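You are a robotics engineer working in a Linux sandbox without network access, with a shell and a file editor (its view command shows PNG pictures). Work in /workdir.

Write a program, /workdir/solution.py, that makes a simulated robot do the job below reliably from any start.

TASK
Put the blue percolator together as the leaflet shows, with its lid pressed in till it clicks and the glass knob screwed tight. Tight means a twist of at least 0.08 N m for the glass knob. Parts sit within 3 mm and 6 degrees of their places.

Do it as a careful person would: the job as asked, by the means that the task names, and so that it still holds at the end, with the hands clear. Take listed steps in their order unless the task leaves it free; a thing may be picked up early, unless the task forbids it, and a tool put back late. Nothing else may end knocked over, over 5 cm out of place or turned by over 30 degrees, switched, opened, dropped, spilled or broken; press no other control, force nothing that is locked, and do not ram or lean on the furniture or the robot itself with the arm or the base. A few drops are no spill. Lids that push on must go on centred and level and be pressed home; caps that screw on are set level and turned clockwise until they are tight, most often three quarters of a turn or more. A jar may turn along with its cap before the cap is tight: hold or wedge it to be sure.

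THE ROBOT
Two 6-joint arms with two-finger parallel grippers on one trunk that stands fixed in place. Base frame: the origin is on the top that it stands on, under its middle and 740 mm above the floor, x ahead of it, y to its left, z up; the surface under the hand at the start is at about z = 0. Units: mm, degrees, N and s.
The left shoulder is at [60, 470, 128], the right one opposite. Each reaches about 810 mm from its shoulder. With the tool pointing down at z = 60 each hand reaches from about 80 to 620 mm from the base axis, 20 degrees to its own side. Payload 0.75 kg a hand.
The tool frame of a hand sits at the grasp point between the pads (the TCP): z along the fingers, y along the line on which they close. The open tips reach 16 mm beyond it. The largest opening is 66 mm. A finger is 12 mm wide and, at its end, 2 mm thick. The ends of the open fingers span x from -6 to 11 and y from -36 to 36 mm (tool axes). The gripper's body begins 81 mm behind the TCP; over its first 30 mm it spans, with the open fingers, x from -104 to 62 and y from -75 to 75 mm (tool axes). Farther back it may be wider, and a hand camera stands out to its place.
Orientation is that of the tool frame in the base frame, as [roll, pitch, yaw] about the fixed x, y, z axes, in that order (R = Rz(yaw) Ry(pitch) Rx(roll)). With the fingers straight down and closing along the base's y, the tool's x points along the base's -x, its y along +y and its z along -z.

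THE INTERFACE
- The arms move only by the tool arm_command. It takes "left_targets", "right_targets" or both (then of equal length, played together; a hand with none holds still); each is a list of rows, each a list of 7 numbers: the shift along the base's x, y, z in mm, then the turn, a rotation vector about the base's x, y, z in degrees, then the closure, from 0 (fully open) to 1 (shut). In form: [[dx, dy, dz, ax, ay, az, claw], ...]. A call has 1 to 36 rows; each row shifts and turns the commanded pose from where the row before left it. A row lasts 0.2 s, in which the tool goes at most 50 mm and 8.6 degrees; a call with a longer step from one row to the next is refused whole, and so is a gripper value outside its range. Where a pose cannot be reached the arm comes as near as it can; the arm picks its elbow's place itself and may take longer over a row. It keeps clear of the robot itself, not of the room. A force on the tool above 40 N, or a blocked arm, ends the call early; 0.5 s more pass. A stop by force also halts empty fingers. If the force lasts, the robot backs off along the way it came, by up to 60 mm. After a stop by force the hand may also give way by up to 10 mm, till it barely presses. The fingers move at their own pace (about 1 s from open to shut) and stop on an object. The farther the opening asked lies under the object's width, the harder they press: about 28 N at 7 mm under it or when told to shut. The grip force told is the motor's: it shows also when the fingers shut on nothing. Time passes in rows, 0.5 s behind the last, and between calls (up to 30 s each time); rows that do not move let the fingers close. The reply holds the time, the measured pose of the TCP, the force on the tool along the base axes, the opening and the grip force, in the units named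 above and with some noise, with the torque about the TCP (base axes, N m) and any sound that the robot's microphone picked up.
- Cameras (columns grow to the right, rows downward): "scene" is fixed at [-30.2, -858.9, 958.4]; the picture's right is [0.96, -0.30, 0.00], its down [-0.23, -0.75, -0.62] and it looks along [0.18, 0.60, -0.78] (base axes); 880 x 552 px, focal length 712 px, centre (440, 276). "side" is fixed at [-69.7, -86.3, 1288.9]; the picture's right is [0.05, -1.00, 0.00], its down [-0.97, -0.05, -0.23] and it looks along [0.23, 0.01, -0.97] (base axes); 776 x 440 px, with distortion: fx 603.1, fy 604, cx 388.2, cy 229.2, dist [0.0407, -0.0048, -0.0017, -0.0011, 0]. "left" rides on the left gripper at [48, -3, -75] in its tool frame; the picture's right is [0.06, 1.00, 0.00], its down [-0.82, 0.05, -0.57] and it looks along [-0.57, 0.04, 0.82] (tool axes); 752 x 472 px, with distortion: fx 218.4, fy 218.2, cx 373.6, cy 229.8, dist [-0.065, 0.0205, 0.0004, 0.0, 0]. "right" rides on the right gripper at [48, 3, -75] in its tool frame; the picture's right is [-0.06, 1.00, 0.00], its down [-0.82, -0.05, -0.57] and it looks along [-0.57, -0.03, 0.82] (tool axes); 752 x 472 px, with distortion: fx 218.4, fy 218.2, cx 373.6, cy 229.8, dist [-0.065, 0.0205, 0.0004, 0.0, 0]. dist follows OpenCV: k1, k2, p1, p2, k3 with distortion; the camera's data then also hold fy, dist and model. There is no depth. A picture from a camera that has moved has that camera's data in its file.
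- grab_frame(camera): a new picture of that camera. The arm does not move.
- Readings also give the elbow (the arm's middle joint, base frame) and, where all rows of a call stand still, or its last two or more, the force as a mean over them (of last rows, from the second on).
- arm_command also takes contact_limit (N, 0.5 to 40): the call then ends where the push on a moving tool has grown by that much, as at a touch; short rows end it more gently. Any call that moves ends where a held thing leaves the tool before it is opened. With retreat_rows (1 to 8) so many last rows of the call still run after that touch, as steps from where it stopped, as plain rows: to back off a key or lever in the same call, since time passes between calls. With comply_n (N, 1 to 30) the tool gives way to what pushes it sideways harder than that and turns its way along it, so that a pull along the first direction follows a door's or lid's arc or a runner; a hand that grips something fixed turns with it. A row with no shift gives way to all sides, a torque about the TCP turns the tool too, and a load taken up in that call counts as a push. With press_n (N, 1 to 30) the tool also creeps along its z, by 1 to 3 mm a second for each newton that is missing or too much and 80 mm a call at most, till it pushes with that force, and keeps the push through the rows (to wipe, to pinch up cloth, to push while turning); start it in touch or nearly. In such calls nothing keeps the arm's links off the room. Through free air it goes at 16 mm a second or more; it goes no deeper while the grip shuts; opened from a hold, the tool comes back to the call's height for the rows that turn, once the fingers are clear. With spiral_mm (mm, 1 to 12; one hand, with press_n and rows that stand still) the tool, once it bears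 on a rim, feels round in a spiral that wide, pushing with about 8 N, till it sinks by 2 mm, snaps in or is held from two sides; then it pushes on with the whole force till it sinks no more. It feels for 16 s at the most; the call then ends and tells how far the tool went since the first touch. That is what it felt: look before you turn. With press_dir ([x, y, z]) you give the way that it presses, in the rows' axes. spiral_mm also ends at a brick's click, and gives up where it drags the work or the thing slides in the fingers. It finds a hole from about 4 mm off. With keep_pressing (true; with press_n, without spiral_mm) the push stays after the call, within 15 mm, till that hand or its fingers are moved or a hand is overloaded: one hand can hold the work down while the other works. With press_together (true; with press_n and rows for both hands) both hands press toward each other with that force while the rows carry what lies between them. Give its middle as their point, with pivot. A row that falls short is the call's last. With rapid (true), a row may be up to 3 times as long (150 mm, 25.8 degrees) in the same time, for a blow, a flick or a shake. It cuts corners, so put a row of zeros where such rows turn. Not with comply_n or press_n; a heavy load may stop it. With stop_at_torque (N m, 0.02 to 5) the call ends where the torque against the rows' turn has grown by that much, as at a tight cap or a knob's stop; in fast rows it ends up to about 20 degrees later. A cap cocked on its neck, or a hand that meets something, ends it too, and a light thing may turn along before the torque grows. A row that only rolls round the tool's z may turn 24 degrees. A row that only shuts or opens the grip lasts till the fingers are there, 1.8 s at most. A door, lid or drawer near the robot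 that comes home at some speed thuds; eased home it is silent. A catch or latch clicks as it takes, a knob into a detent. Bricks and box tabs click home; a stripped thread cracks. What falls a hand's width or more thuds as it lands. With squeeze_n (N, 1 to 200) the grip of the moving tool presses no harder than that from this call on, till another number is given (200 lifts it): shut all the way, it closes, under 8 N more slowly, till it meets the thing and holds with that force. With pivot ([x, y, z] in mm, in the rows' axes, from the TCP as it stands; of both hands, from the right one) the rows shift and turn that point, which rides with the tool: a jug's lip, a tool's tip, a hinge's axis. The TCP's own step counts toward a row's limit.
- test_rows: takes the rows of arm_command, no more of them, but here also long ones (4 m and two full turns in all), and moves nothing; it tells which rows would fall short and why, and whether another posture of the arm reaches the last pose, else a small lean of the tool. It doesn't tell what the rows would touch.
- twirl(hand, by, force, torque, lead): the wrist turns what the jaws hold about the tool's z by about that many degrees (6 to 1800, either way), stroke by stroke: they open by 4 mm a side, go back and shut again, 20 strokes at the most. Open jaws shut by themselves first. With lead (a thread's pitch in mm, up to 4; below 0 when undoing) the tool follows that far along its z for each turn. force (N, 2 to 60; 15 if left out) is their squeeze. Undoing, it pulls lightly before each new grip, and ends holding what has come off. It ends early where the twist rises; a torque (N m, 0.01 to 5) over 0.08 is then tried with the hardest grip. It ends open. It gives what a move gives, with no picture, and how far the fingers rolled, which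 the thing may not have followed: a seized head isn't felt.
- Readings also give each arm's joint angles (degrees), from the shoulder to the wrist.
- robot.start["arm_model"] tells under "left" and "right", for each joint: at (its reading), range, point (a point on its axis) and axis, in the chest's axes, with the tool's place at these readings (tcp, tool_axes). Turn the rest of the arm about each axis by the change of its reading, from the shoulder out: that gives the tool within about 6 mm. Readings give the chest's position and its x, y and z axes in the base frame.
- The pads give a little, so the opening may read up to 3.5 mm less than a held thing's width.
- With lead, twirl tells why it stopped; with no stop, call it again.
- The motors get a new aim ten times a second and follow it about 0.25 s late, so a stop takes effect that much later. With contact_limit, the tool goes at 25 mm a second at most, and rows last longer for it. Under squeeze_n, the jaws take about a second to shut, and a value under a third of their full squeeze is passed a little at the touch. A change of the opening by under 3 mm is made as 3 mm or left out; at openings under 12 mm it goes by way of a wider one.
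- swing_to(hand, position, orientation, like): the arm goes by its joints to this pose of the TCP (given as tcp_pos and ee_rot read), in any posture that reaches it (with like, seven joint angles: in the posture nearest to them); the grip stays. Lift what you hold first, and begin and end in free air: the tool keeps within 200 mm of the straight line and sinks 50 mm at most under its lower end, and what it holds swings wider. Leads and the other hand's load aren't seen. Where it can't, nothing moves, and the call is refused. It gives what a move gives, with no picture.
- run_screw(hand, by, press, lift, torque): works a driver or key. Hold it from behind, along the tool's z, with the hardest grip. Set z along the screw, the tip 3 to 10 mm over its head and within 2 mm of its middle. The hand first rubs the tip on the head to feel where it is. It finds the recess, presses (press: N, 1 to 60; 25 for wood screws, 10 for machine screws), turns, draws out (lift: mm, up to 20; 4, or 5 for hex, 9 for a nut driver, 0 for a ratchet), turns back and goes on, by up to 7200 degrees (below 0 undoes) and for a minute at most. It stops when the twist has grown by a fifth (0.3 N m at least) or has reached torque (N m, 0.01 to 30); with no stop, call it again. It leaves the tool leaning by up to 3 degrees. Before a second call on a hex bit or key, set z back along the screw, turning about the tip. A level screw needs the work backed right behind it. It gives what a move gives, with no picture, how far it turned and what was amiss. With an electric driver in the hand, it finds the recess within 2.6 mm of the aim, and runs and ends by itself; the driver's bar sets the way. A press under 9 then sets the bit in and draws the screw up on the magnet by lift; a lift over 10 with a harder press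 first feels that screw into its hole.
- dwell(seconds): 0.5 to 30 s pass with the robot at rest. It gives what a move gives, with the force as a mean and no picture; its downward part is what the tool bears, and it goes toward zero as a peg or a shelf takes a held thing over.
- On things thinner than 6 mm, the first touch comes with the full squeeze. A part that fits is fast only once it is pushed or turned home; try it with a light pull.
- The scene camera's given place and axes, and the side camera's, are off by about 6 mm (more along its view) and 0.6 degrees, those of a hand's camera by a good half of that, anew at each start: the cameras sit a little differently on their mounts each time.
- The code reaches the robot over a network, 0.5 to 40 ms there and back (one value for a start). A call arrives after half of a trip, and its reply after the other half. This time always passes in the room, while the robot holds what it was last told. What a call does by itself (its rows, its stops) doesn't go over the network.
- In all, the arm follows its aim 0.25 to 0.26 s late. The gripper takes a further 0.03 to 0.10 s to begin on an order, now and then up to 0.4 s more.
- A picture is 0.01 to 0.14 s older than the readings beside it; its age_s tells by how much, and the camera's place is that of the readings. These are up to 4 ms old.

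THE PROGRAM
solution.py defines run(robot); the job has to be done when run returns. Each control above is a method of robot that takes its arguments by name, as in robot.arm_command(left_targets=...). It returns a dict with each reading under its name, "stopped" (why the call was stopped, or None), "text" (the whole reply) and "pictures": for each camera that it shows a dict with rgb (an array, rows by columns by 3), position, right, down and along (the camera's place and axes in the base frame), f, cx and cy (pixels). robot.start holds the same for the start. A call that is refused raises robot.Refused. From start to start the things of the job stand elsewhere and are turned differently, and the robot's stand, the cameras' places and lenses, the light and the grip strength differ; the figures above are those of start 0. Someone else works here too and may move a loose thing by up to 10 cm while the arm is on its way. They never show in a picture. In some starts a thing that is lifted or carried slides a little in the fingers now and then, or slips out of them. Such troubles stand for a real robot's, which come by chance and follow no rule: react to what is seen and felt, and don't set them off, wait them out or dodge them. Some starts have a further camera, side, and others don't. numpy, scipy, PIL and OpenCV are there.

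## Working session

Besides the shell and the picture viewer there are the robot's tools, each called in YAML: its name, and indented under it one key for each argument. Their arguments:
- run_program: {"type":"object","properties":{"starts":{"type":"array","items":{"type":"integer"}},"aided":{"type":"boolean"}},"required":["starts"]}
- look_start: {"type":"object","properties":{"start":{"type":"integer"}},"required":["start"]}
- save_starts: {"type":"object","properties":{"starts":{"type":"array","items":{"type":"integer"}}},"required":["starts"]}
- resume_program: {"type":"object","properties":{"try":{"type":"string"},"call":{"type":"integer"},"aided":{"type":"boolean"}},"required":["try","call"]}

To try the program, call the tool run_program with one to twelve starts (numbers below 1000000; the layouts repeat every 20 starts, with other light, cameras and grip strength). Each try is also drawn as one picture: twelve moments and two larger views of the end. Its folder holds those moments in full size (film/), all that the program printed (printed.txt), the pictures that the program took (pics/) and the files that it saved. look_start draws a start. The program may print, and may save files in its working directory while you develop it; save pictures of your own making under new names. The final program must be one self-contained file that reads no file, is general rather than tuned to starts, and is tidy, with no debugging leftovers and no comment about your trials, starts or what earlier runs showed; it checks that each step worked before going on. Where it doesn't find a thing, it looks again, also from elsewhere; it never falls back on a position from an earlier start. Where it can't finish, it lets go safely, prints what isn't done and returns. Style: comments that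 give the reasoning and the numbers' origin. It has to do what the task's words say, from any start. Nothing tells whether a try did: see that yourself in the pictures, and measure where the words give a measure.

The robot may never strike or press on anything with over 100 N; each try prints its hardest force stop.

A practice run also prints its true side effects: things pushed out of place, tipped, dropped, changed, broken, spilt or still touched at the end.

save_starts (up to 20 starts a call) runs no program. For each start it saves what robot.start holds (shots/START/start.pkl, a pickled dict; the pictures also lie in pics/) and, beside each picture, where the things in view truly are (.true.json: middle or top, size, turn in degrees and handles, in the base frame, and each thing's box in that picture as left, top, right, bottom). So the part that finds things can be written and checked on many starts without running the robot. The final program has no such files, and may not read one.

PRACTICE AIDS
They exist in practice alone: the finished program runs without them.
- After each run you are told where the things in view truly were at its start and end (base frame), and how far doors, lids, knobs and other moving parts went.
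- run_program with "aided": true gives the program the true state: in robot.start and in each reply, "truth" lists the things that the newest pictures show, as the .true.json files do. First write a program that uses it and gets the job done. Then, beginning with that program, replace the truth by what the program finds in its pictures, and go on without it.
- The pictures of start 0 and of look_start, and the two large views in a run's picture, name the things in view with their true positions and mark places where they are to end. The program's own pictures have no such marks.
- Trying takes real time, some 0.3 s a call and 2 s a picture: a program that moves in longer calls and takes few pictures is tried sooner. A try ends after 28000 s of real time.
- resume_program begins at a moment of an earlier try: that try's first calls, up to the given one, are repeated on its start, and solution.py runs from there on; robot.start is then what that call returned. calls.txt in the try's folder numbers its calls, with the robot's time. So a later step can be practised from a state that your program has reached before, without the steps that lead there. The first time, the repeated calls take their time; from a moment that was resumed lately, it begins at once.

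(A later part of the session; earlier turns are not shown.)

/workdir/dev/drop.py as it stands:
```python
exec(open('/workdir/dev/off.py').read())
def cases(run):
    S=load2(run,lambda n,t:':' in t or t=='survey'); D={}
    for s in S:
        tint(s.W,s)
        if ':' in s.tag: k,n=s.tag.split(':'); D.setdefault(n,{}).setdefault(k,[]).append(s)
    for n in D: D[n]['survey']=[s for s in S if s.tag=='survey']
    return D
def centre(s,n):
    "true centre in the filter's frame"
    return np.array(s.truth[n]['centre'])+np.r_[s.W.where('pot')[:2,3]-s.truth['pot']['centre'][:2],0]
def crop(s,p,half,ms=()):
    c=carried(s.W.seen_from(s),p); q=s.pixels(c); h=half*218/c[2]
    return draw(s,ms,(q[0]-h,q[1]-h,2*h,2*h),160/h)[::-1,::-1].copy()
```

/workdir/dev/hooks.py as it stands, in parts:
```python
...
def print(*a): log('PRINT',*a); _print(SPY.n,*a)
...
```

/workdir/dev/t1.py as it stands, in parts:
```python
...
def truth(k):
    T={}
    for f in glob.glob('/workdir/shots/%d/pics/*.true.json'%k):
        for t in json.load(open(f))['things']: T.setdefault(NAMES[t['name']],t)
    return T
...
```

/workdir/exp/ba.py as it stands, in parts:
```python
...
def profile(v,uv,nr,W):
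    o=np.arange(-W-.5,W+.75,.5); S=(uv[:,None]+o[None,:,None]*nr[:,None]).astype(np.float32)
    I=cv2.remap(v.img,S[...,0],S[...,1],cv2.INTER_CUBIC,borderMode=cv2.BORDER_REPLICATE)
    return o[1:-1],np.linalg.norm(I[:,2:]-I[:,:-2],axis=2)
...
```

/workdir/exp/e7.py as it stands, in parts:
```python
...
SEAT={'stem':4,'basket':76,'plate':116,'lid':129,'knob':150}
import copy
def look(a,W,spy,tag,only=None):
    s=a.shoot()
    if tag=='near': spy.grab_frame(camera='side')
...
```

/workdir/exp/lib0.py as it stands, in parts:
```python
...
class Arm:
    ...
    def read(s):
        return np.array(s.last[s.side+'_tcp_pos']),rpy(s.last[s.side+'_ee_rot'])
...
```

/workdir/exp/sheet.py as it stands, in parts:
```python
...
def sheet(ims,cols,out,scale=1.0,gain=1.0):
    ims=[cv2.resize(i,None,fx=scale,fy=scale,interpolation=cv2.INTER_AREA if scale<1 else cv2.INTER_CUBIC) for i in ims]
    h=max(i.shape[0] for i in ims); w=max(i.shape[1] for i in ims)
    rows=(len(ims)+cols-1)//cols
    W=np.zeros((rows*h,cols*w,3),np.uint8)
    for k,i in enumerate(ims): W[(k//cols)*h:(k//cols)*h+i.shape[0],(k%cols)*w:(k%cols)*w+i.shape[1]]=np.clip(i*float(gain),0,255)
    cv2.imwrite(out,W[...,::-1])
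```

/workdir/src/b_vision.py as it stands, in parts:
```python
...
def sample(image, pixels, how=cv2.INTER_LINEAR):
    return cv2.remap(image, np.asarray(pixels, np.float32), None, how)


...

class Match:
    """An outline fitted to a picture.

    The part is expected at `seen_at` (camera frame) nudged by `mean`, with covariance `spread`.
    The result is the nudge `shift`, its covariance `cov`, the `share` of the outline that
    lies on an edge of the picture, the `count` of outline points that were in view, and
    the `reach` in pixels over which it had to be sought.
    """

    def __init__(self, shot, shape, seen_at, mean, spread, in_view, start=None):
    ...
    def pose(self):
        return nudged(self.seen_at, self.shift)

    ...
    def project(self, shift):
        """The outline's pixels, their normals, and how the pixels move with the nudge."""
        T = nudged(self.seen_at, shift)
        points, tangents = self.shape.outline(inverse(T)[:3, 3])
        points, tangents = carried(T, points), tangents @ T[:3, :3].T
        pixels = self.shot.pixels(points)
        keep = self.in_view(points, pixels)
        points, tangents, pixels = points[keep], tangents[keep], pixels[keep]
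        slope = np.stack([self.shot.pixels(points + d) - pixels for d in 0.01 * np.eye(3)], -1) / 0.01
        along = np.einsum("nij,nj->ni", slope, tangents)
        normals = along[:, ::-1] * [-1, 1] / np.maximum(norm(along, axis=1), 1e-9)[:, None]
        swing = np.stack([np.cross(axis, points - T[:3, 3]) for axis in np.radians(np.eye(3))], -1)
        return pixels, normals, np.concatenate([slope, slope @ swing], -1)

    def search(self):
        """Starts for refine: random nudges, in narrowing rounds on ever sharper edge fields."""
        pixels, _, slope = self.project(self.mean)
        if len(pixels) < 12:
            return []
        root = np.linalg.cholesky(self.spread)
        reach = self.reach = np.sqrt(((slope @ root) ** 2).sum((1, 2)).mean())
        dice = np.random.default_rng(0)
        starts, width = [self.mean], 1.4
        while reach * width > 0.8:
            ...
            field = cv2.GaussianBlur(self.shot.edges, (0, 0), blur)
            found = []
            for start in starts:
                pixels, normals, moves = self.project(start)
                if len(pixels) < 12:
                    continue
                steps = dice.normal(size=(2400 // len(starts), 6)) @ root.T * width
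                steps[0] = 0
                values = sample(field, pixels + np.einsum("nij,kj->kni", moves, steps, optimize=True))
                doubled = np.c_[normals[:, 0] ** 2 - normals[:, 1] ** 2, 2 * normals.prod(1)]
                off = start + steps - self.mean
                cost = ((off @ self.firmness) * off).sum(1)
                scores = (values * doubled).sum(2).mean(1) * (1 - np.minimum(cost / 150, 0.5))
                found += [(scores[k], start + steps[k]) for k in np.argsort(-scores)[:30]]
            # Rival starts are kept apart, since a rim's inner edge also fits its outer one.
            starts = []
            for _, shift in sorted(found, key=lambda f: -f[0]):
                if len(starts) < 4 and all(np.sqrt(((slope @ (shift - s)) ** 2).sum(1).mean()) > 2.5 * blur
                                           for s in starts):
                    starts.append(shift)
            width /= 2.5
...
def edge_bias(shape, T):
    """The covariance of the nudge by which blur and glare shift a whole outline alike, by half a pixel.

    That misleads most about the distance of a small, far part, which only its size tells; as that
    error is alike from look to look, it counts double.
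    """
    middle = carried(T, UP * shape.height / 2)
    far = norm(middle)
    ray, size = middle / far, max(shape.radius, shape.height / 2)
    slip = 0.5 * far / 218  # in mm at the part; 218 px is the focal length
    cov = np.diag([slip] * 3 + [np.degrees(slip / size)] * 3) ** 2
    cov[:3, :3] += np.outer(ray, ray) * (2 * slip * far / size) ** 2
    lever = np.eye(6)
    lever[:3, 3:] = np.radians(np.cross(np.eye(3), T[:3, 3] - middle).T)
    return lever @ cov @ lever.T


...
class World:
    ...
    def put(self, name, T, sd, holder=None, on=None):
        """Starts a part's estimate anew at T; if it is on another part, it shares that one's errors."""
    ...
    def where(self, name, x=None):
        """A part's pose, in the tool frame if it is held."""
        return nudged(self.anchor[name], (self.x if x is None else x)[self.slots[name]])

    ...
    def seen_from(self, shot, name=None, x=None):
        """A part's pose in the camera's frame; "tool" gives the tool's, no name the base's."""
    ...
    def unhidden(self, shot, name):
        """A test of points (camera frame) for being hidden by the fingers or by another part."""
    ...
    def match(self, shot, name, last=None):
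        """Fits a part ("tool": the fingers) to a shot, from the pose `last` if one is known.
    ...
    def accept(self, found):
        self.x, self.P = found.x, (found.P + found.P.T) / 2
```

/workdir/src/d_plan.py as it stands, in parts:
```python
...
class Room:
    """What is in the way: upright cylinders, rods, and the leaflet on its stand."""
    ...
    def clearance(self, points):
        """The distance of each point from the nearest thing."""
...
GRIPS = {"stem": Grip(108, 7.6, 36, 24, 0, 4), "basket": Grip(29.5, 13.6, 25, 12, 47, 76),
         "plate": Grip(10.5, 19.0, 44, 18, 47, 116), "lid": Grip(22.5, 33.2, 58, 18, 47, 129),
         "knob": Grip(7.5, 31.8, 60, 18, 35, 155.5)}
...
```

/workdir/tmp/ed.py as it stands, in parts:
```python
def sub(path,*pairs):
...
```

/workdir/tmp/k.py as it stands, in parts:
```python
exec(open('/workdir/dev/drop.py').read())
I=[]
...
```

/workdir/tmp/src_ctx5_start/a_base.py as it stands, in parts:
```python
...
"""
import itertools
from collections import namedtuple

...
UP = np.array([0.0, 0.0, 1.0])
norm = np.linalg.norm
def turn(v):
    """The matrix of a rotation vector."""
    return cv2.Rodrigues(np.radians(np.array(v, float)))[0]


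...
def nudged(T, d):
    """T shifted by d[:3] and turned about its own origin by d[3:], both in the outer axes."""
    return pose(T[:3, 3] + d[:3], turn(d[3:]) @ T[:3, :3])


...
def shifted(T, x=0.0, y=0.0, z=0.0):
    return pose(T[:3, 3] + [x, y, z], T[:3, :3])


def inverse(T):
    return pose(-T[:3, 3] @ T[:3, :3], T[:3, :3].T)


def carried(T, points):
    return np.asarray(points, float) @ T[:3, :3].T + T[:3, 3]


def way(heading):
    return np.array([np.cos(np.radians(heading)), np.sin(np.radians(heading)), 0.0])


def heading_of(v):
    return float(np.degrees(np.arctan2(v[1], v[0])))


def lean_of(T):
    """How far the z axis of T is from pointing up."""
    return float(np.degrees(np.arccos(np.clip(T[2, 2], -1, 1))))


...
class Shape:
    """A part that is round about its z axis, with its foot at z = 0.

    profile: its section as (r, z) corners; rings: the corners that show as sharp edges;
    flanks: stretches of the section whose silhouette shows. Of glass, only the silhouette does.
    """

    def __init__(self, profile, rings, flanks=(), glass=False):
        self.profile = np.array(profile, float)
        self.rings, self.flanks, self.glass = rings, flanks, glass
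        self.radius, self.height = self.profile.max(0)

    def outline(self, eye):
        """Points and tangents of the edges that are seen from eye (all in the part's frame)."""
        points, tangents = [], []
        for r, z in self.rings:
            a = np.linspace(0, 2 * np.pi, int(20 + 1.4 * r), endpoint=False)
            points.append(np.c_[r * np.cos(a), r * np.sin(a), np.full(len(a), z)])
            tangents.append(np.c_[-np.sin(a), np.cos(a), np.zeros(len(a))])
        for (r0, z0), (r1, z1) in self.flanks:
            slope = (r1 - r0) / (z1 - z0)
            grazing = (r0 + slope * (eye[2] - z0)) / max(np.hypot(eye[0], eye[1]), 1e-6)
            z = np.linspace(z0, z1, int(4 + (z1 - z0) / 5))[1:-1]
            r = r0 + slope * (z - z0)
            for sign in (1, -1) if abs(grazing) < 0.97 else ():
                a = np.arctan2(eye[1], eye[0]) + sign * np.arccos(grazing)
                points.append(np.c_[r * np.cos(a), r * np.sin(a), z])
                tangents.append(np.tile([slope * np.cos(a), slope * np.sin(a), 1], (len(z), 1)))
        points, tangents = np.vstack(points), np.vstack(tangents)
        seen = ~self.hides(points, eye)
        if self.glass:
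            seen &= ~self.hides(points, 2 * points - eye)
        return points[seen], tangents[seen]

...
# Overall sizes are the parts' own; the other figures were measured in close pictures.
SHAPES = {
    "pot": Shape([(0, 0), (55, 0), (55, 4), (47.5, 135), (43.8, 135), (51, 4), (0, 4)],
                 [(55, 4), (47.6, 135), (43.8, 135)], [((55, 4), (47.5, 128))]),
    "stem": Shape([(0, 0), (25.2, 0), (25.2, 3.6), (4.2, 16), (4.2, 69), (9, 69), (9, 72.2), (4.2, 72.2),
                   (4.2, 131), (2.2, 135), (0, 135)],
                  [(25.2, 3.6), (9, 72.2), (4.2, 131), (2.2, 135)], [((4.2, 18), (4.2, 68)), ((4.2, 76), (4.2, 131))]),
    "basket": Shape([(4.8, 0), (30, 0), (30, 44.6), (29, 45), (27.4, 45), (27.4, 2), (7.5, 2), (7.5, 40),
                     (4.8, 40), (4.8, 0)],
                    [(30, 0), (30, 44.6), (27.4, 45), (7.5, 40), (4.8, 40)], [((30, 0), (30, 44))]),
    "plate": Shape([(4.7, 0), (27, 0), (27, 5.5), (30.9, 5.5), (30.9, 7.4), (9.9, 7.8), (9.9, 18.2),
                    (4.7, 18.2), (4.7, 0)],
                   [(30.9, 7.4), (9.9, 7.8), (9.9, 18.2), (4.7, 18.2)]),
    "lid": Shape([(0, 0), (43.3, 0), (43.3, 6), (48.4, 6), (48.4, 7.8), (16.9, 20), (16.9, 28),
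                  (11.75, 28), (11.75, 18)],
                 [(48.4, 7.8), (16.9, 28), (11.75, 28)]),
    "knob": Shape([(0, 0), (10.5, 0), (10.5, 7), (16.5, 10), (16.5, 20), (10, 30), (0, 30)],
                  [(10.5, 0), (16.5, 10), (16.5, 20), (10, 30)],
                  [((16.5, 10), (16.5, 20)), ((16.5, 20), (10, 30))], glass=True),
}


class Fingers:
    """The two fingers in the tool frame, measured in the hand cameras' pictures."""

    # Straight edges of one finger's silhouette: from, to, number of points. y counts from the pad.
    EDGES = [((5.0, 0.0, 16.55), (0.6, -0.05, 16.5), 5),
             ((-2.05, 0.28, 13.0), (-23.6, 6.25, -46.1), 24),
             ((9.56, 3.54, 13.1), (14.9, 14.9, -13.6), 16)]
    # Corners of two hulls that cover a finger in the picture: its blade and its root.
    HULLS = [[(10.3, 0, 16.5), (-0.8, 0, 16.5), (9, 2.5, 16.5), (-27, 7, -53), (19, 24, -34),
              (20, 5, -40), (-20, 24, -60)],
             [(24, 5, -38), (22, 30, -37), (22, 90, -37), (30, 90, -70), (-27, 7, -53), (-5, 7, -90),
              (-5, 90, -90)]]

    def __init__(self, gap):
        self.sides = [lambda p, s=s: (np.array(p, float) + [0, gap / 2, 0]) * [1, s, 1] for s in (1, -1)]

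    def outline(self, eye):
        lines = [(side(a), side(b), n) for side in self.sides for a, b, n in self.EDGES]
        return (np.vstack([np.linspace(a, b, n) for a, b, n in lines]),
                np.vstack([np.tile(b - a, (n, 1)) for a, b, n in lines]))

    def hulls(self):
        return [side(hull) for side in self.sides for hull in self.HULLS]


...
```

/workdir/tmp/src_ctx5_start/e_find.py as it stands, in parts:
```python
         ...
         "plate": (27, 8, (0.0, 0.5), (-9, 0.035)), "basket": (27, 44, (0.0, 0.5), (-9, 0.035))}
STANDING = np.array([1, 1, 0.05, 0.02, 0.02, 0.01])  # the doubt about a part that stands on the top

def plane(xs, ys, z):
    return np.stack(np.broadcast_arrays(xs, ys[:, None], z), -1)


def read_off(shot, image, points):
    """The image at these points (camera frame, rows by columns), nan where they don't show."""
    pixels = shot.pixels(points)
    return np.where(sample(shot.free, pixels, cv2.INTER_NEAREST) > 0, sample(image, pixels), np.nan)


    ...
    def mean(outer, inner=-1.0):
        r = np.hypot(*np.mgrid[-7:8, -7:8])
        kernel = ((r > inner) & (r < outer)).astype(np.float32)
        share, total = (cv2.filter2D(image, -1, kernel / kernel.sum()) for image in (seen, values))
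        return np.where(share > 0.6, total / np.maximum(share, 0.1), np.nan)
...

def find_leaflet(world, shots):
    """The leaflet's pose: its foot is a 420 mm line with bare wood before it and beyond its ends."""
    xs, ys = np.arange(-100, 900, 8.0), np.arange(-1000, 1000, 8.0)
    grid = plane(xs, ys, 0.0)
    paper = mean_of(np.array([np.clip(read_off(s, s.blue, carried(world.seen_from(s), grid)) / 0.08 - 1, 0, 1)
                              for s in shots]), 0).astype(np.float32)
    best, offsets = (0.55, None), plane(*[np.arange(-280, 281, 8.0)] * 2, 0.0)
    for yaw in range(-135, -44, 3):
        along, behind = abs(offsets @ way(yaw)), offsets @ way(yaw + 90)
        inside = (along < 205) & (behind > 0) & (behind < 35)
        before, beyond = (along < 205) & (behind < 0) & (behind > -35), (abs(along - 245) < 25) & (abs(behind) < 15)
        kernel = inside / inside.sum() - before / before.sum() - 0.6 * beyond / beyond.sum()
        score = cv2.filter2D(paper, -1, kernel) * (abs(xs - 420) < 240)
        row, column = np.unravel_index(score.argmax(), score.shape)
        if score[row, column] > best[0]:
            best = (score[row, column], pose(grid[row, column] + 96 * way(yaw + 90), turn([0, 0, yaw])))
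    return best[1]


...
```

View /workdir/tmp/a.png

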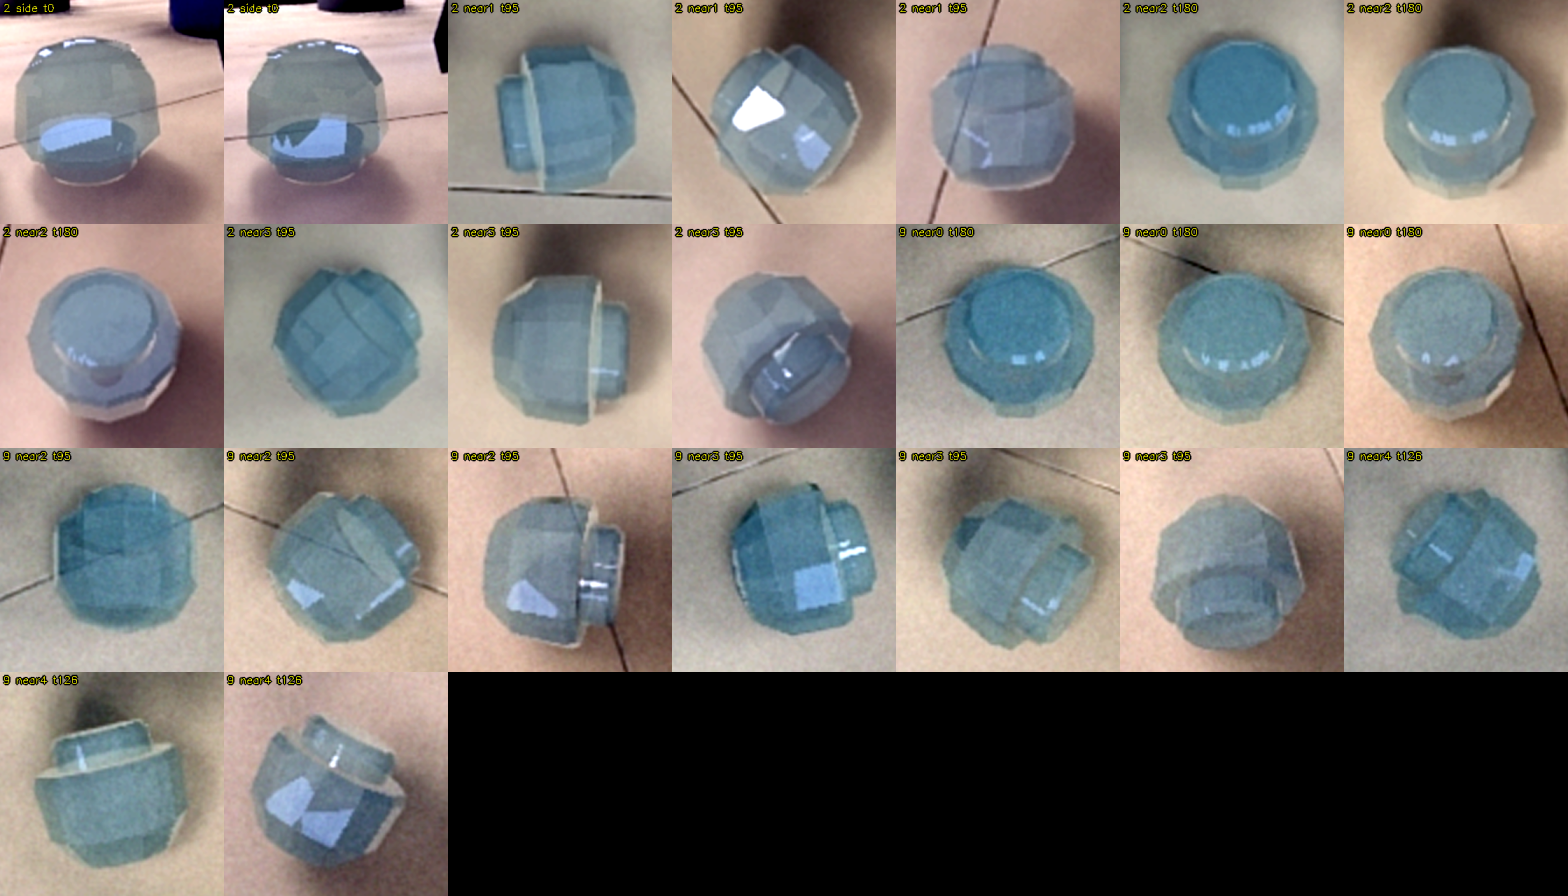

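```bash
cd /workdir && cat > tmp/e.py <<'E'
exec(open('tmp/ed.py').read())
sub('src/a_base.py',
'import itertools\n','import copy\nimport itertools\n',
'''    flanks: stretches of the section whose silhouette shows. Of glass, only the silhouette does.
''','''    flanks: stretches of the section whose silhouette shows; under: the rings that show from below.
    Of glass, only the silhouette shows.
''',
'''rings, flanks=(), glass=False):''','''rings, flanks=(), under=None, glass=False):''',
'self.rings, self.flanks, self.glass = rings, flanks, glass','self.rings, self.flanks, self.under, self.glass = rings, flanks, under or rings, glass',
'''    def outline(self, eye):
        """Points and tangents''','''    def middle(self, T):
        return carried(T, UP * self.height / 2)

    def span(self, T):
        """The heights of its lowest and its highest point."""
        r, z = self.profile.T
        axis, rim = T[2, 3] + z * T[2, 2], r * norm(T[:2, 2])
        return (axis - rim).min(), (axis + rim).max()

    def outline(self, eye):
        """Points and tangents''',
'for r, z in self.rings:','for r, z in self.rings if eye[2] > 0 else self.under:',
('SHAPES = {','\n\nclass Fingers'),
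'''SHAPES = {
    "pot": Shape([(0, 0), (55, 0), (55, 4), (47.5, 135), (43.8, 135), (51, 4), (0, 4)],
                 [(55, 4), (47.6, 135), (43.8, 135)], [((55, 4), (47.5, 128))]),
    "stem": Shape([(0, 0), (25.2, 0), (25.2, 3.6), (4.2, 16), (4.2, 69), (9, 69), (9, 72.2), (4.2, 72.2),
                   (4.2, 131), (2.2, 135), (0, 135)],
                  [(25.2, 3.6), (9, 72.2), (4.2, 131), (2.2, 135)],
                  [((4.2, 18), (4.2, 68)), ((4.2, 76), (4.2, 131))], [(25.2, 0), (9, 69), (4.2, 131)]),
    "basket": Shape([(4.8, 0), (30, 0), (30, 44.6), (29, 45), (27.4, 45), (27.4, 2), (7.5, 2), (7.5, 40),
                     (4.8, 40), (4.8, 0)],
                    [(30, 0), (30, 44.6), (27.4, 45), (7.5, 40), (4.8, 40)], [((30, 0), (30, 44))],
                    [(4.8, 0), (30, 0), (30, 44.6)]),
    "plate": Shape([(4.7, 5), (23, 5), (23, 0), (27, 0), (27, 5.5), (30.9, 5.5), (30.9, 7.4), (9.9, 7.8),
                    (9.9, 18.2), (4.7, 18.2), (4.7, 5)],
                   [(30.9, 7.4), (9.9, 7.8), (9.9, 18.2), (4.7, 18.2)],
                   under=[(4.7, 5), (23, 0), (27, 0), (30.9, 5.5)]),
    "lid": Shape([(11.75, 18), (39.5, 6), (39.5, 0), (43.3, 0), (43.3, 6), (48.4, 6), (48.4, 7.8), (16.9, 20),
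                  (16.9, 28), (11.75, 28), (11.75, 18)],
                 [(48.4, 7.8), (16.9, 28), (11.75, 28)], under=[(11.75, 18), (39.5, 0), (43.3, 0), (48.4, 6)]),
    "knob": Shape([(0, 0), (11, 0), (11, 7), (17, 7), (16, 20), (10.5, 27.5), (4, 30), (0, 30)],
                  [(11, 0), (17, 7), (16, 20), (10.5, 27.5), (4, 30)],
                  [((11, 0), (11, 7)), ((17, 7), (16, 20)), ((16, 20), (10.5, 27.5))], glass=True),
}
''')
sub('src/b_vision.py',
'''class Match:
''','''def project(shot, shape, T, in_view):
    """The outline of a part at T (camera frame): its pixels, their normals, and how they move with a nudge."""
    points, tangents = shape.outline(inverse(T)[:3, 3])
    points, tangents = carried(T, points), tangents @ T[:3, :3].T
    pixels = shot.pixels(points)
    keep = in_view(points, pixels)
    points, tangents, pixels = points[keep], tangents[keep], pixels[keep]
    slope = np.stack([shot.pixels(points + d) - pixels for d in 0.01 * np.eye(3)], -1) / 0.01
    along = np.einsum("nij,nj->ni", slope, tangents)
    normals = along[:, ::-1] * [-1, 1] / np.maximum(norm(along, axis=1), 1e-9)[:, None]
    swing = np.stack([np.cross(axis, points - T[:3, 3]) for axis in np.radians(np.eye(3))], -1)
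    return pixels, normals, np.concatenate([slope, slope @ swing], -1)


def agreement(field, pixels, normals, slope, nudges):
    """For each nudge and each point of an outline, how well the edge field runs along it."""
    values = sample(field, pixels + (nudges @ slope.reshape(-1, 6).T).reshape(len(nudges), -1, 2))
    return values[..., 0] * (normals[:, 0] ** 2 - normals[:, 1] ** 2) + values[..., 1] * 2 * normals.prod(1)


class Match:
''',
('''        """The outline's pixels, their normals''','\n    def search'),'''        return project(self.shot, self.shape, nudged(self.seen_at, shift), self.in_view)
''',
('                values = sample(field, pixels + np.einsum','                off = start'),'',
'scores = (values * doubled).sum(2).mean(1) * (1','scores = agreement(field, pixels, normals, moves, steps).mean(1) * (1',
('        doubled = np.c_[normals[:, 0] ** 2 - normals[:, 1] ** 2, 2 * normals.prod(1)]\n        aligned','        share = '),
'        aligned = agreement(self.shot.edges, pixels, normals, slope, np.zeros((1, 6)))[0]\n',
'middle = carried(T, UP * shape.height / 2)','middle = shape.middle(T)')
sub('src/e_find.py',
'''def find_leaflet(''','''def strays(world, shots):
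    """Places where something unknown lies on the top: they are bluer than the wood in every shot."""
    grid = plane(np.arange(-160, 660, 3.0), np.arange(-800, 660, 3.0), 14.0)
    tints = np.array([read_off(shot, shot.blue, carried(world.seen_from(shot), grid)) for shot in shots])
    # The shots agree only to a few millimetres, and the stem is thin.
    wider = np.array([cv2.dilate(np.nan_to_num(t, nan=-1.0), np.ones((3, 3))) for t in tints])
    least = np.where(np.isnan(tints), 9, wider).min(0).astype(np.float32)
    rise = cv2.morphologyEx(least, cv2.MORPH_TOPHAT, np.ones((41, 41)))  # drops all that is wider than the lid
    odd = (rise > 0.06) & (np.isfinite(tints).sum(0) > 1) & (Room(world).clearance(grid - 11 * UP) > 8)
    _, _, stats, middles = cv2.connectedComponentsWithStats(odd.astype(np.uint8))
    return [grid[round(row), round(column)] * [1, 1, 0]
            for area, (column, row) in zip(9 * stats[1:, 4], middles[1:]) if 250 < area < 12000]


def poses_on_top(name, place):
    """The ways in which a part can lie at about this place."""
    shape, poses = SHAPES[name], []
    for lean in RESTS[name]:
        if lean % 180:
            ways = [(heading, along * way(heading)) for heading in range(0, 360, 10)
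                    for along in np.linspace(-1, 1, int(shape.height / 18)) * (shape.height - 30) / 2.5]
        else:
            ways = [(0, offset) for offset in plane(*[np.arange(-12.0, 13, 6)] * 2, 0.0).reshape(-1, 3)]
        for heading, offset in ways:
            T = pose(R=turn(lean * way(heading + 90)))
            poses.append(shifted(T, *place + offset - shape.middle(T) * [1, 1, 0] - shape.span(T)[0] * UP))
    return poses


def poses_on_pot(name, pot):
    """The ways in which a part can end on the pot: in its seat, or about the mouth, leaning inward or outward."""
    shape, poses = SHAPES[name], [pose(pot + GRIPS[name].seat * UP)]
    for heading, off, lean in itertools.product(range(0, 360, 20), (6, 18, 30, 42), (-50, -30, -12, 0, 12, 30, 50)):
        T = pose(R=turn(lean * way(heading + 90)))
        poses.append(shifted(T, *pot + off * way(heading) + (SHAPES["pot"].height - abs(lean) / 10) * UP))
    return poses


def locate(world, shots, name, poses, doubt):
    """The share of its outline that close shots bear out at the best of these poses, and that pose refined."""
    shape, scored, best = SHAPES[name], [], (0.0, None)
    nudges = np.random.default_rng(0).normal(size=(300, 6)) * doubt
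    views = [(shot, world.seen_from(shot), cv2.GaussianBlur(shot.edges, (0, 0), 1.5), world.unhidden(shot, name))
             for shot in shots]
    for T in poses:
        total, count = np.zeros(len(nudges)), 40  # as if that many points had no edge: little outline says little
        for shot, C, field, in_view in views:
            outline = project(shot, shape, C @ T, in_view)
            if len(outline[0]):
                total += agreement(field, *outline, nudges @ np.kron(np.eye(2), C[:3, :3]).T).sum(1)
                count += len(outline[0])
        scored.append((total.max() / count, round(lean_of(T)), nudged(T, nudges[total.argmax()])))
    scored.sort(key=lambda entry: (entry[1], -entry[0]))
    for _, alike in itertools.groupby(scored, key=lambda entry: entry[1]):
        for _, _, T in list(alike)[:4]:
            trial, fits = copy.deepcopy(world), []
            trial.put(name, T, 0.6 * doubt)
            for shot in shots:
                fits.append(trial.match(shot, name))
                trial.accept(fits[-1])
            share = sum(f.worth * f.count for f in fits if f.count) / (20 + sum(f.count for f in fits))
            if share > best[0]:
                best = (share, trial.where(name))
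    return best


def find_leaflet(''',
'''STANDING = np.array''','''# The leans at which each part can come to rest on the top.
RESTS = {"stem": (0, 99), "basket": (0, 90, 180), "plate": (0, 180), "lid": (0, 180), "knob": (0, 95, 126, 180)}
LYING, PERCHED = np.array([4, 4, 1, 2, 2, 4.0]), np.array([5, 5, 6, 6, 6, 2.0])  # doubts about a fallen part
STANDING = np.array''')
E
python3 tmp/e.py && ./build.sh exp/none.py && cat > dev/t15.py <<'E'
# locate() on the drop experiments
exec(open('/workdir/dev/drop.py').read())
src=open('/workdir/src/e_find.py').read(); src=src[src.index('def locate'):src.index('def find_leaflet')].replace('            if share > best[0]','            ALL.append((round(lean_of(T)),share,heading_of(trial.where(name)[:3,2]),fits))\n            if share > best[0]'); exec(src)
I=[]
for run in sys.argv[1:]:
  for n,D in cases(run).items():
    for k,S in D.items():
        if not k.startswith('near' if run[:3]=='024' else 'close'): continue
        W=S[-1].W; c=centre(S[-1],n); t0=time.time(); ALL=[]
        if c[2]>60: P=poses_on_pot(n,W.where('pot')[:3,3]); d=PERCHED; st=[]; p=c
        else:
            st=strays(W,S); p=min(st,key=lambda q:norm(q-c)) if st else c*[1,1,0]; P=poses_on_top(n,p); d=LYING
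        sh,T=locate(W,S,n,P,d); ALL.sort(key=lambda a:-a[1]); u=lambda a:turn(a[0]*way(a[2]+90))[:,2]
        riv=next((a for a in ALL if u(a)@u(ALL[0])<.93),[0,0,0])
        print(run,n,k,'true',S[-1].truth[n]['tilt'],'| strays',len(st),(p-c)[:2].round(),'| %.2f lean %.0f az %.0f'%(sh,lean_of(T),heading_of(T[:3,2])),(SHAPES[n].middle(T)-c).round(),'rival %d %.2f az %.0f'%tuple(riv[:3]),'%.0fs'%(time.time()-t0))
        I+=[crop(s,c,{'stem':85,'knob':26,'lid':62}.get(n,50),[m]) for s,m in list(zip(S,ALL[0][3]))[::2]]
sheet(I,8,'/workdir/tmp/%s.png'%os.environ.get('O','a'),scale=.6)
E
(O=b python3 dev/t15.py 024_start2 024_start9 024_start8 023_start1 > tmp/p1 2>&1 & python3 dev/t15.py 023_start{13,8,17,4,5,9,12,14,18,19} > tmp/p2 2>&1; wait; cat tmp/p1 tmp/p2)
```

```text
1834 solution.py
024_start2 knob near0 true 0 | strays 2 [-2.  3.] | 0.58 lean 1 az -127 [-2.  3.  1.] rival 178 0.45 az -162 4s
024_start2 knob near1 true 95 | strays 1 [-0. -1.] | 0.48 lean 94 az -74 [-0. -2. -2.] rival 125 0.42 az 84 4s
024_start2 knob near2 true 180 | strays 1 [ 1. -3.] | 0.66 lean 178 az -21 [-1. -3. -1.] rival 1 0.50 az 34 4s
024_start2 knob near3 true 95 | strays 2 [ 0. -3.] | 0.50 lean 96 az 124 [-2. -2. -1.] rival 2 0.48 az -156 4s
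024_start2 knob near4 true 0 | strays 2 [-2. -3.] | 0.57 lean 1 az 176 [-2. -2.  1.] rival 126 0.48 az 21 4s
024_start9 knob near0 true 180 | strays 1 [-2. -1.] | 0.61 lean 177 az -29 [-2. -2. -1.] rival 128 0.47 az 4 4s
024_start9 knob near1 true 0 | strays 2 [-1. -2.] | 0.52 lean 3 az -156 [-1. -2.  1.] rival 126 0.44 az 39 4s
024_start9 knob near2 true 95 | strays 1 [-0. -2.] | 0.52 lean 95 az 156 [-2. -2. -0.] rival 2 0.42 az 136 4s
024_start9 knob near3 true 95 | strays 1 [-2. -3.] | 0.51 lean 95 az 80 [-2. -2.  1.] rival 124 0.44 az 62 3s
024_start9 knob near4 true 126 | strays 2 [ 0. -2.] | 0.47 lean 127 az -127 [-3. -3.  0.] rival 92 0.38 az -140 4s
024_start8 knob near0 true 0 | strays 3 [6. 2.] | 0.57 lean 1 az -50 [ 2.  1. -0.] rival 175 0.48 az -168 3s
023_start1 knob close true 95 | strays 6 [-0. -3.] | 0.57 lean 94 az 109 [-2.  0.  0.] rival 178 0.57 az -54 3s
023_start13 stem close true 99 | strays 4 [-2.  0.] | 0.49 lean 98 az -2 [-1. -1.  2.] rival 101 0.32 az 172 4s
023_start8 stem close true 99 | strays 2 [5. 3.] | 0.50 lean 98 az -139 [1. 1. 1.] rival 3 0.13 az 8 4s
023_start17 stem close true 99 | strays 7 [19.  0.] | 0.40 lean 97 az -155 [ 3. -1.  1.] rival 99 0.29 az 19 4s
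023_start4 stem close true 0 | strays 0 [0. 0.] | 0.49 lean 0 az -16 [0. 1. 0.] rival 45 0.23 az 72 8s
023_start5 stem close true 0 | strays 0 [0. 0.] | 0.70 lean 0 az 76 [ 1. -1. -0.] rival 37 0.24 az -39 7s
023_start9 basket close true 5 | strays 0 [0. 0.] | 0.75 lean 5 az 96 [-1. -1. -1.] rival 24 0.30 az -95 9s
023_start9 plate close true 180 | strays 3 [ 2. -1.] | 0.59 lean 178 az -23 [ 2. -1.  0.] rival 2 0.29 az -157 2s
023_start9 lid close true 180 | strays 6 [-1.  4.] | 0.71 lean 180 az 72 [-0. -1. -1.] rival 5 0.34 az 52 2s
023_start12 basket close true 90 | strays 4 [ -3. -13.] | 0.58 lean 90 az -127 [-3.  1.  0.] rival 89 0.54 az 52 3s
023_start12 plate close true 0 | strays 1 [-7.  2.] | 0.66 lean 0 az -114 [-4.  3. -3.] rival 172 0.26 az -4 2s
023_start12 lid close true 180 | strays 6 [1. 4.] | 0.73 lean 180 az -167 [-1.  0. -0.] rival 4 0.35 az 13 2s
023_start14 plate close true 91 | strays 0 [0. 0.] | 0.35 lean 52 az 34 [ 43. -13.  40.] rival 27 0.32 az -151 9s
023_start14 lid close true 180 | strays 5 [8. 5.] | 0.74 lean 180 az -55 [ 3.  3. -0.] rival 5 0.34 az 0 2s
023_start18 plate close true 2 | strays 0 [0. 0.] | 0.70 lean 2 az -120 [-2. -1. -1.] rival 27 0.51 az -155 8s
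023_start19 lid close true 180 | strays 1 [-4.  0.] | 0.67 lean 180 az -96 [-3.  2. -1.] rival 5 0.30 az 17 2s
```

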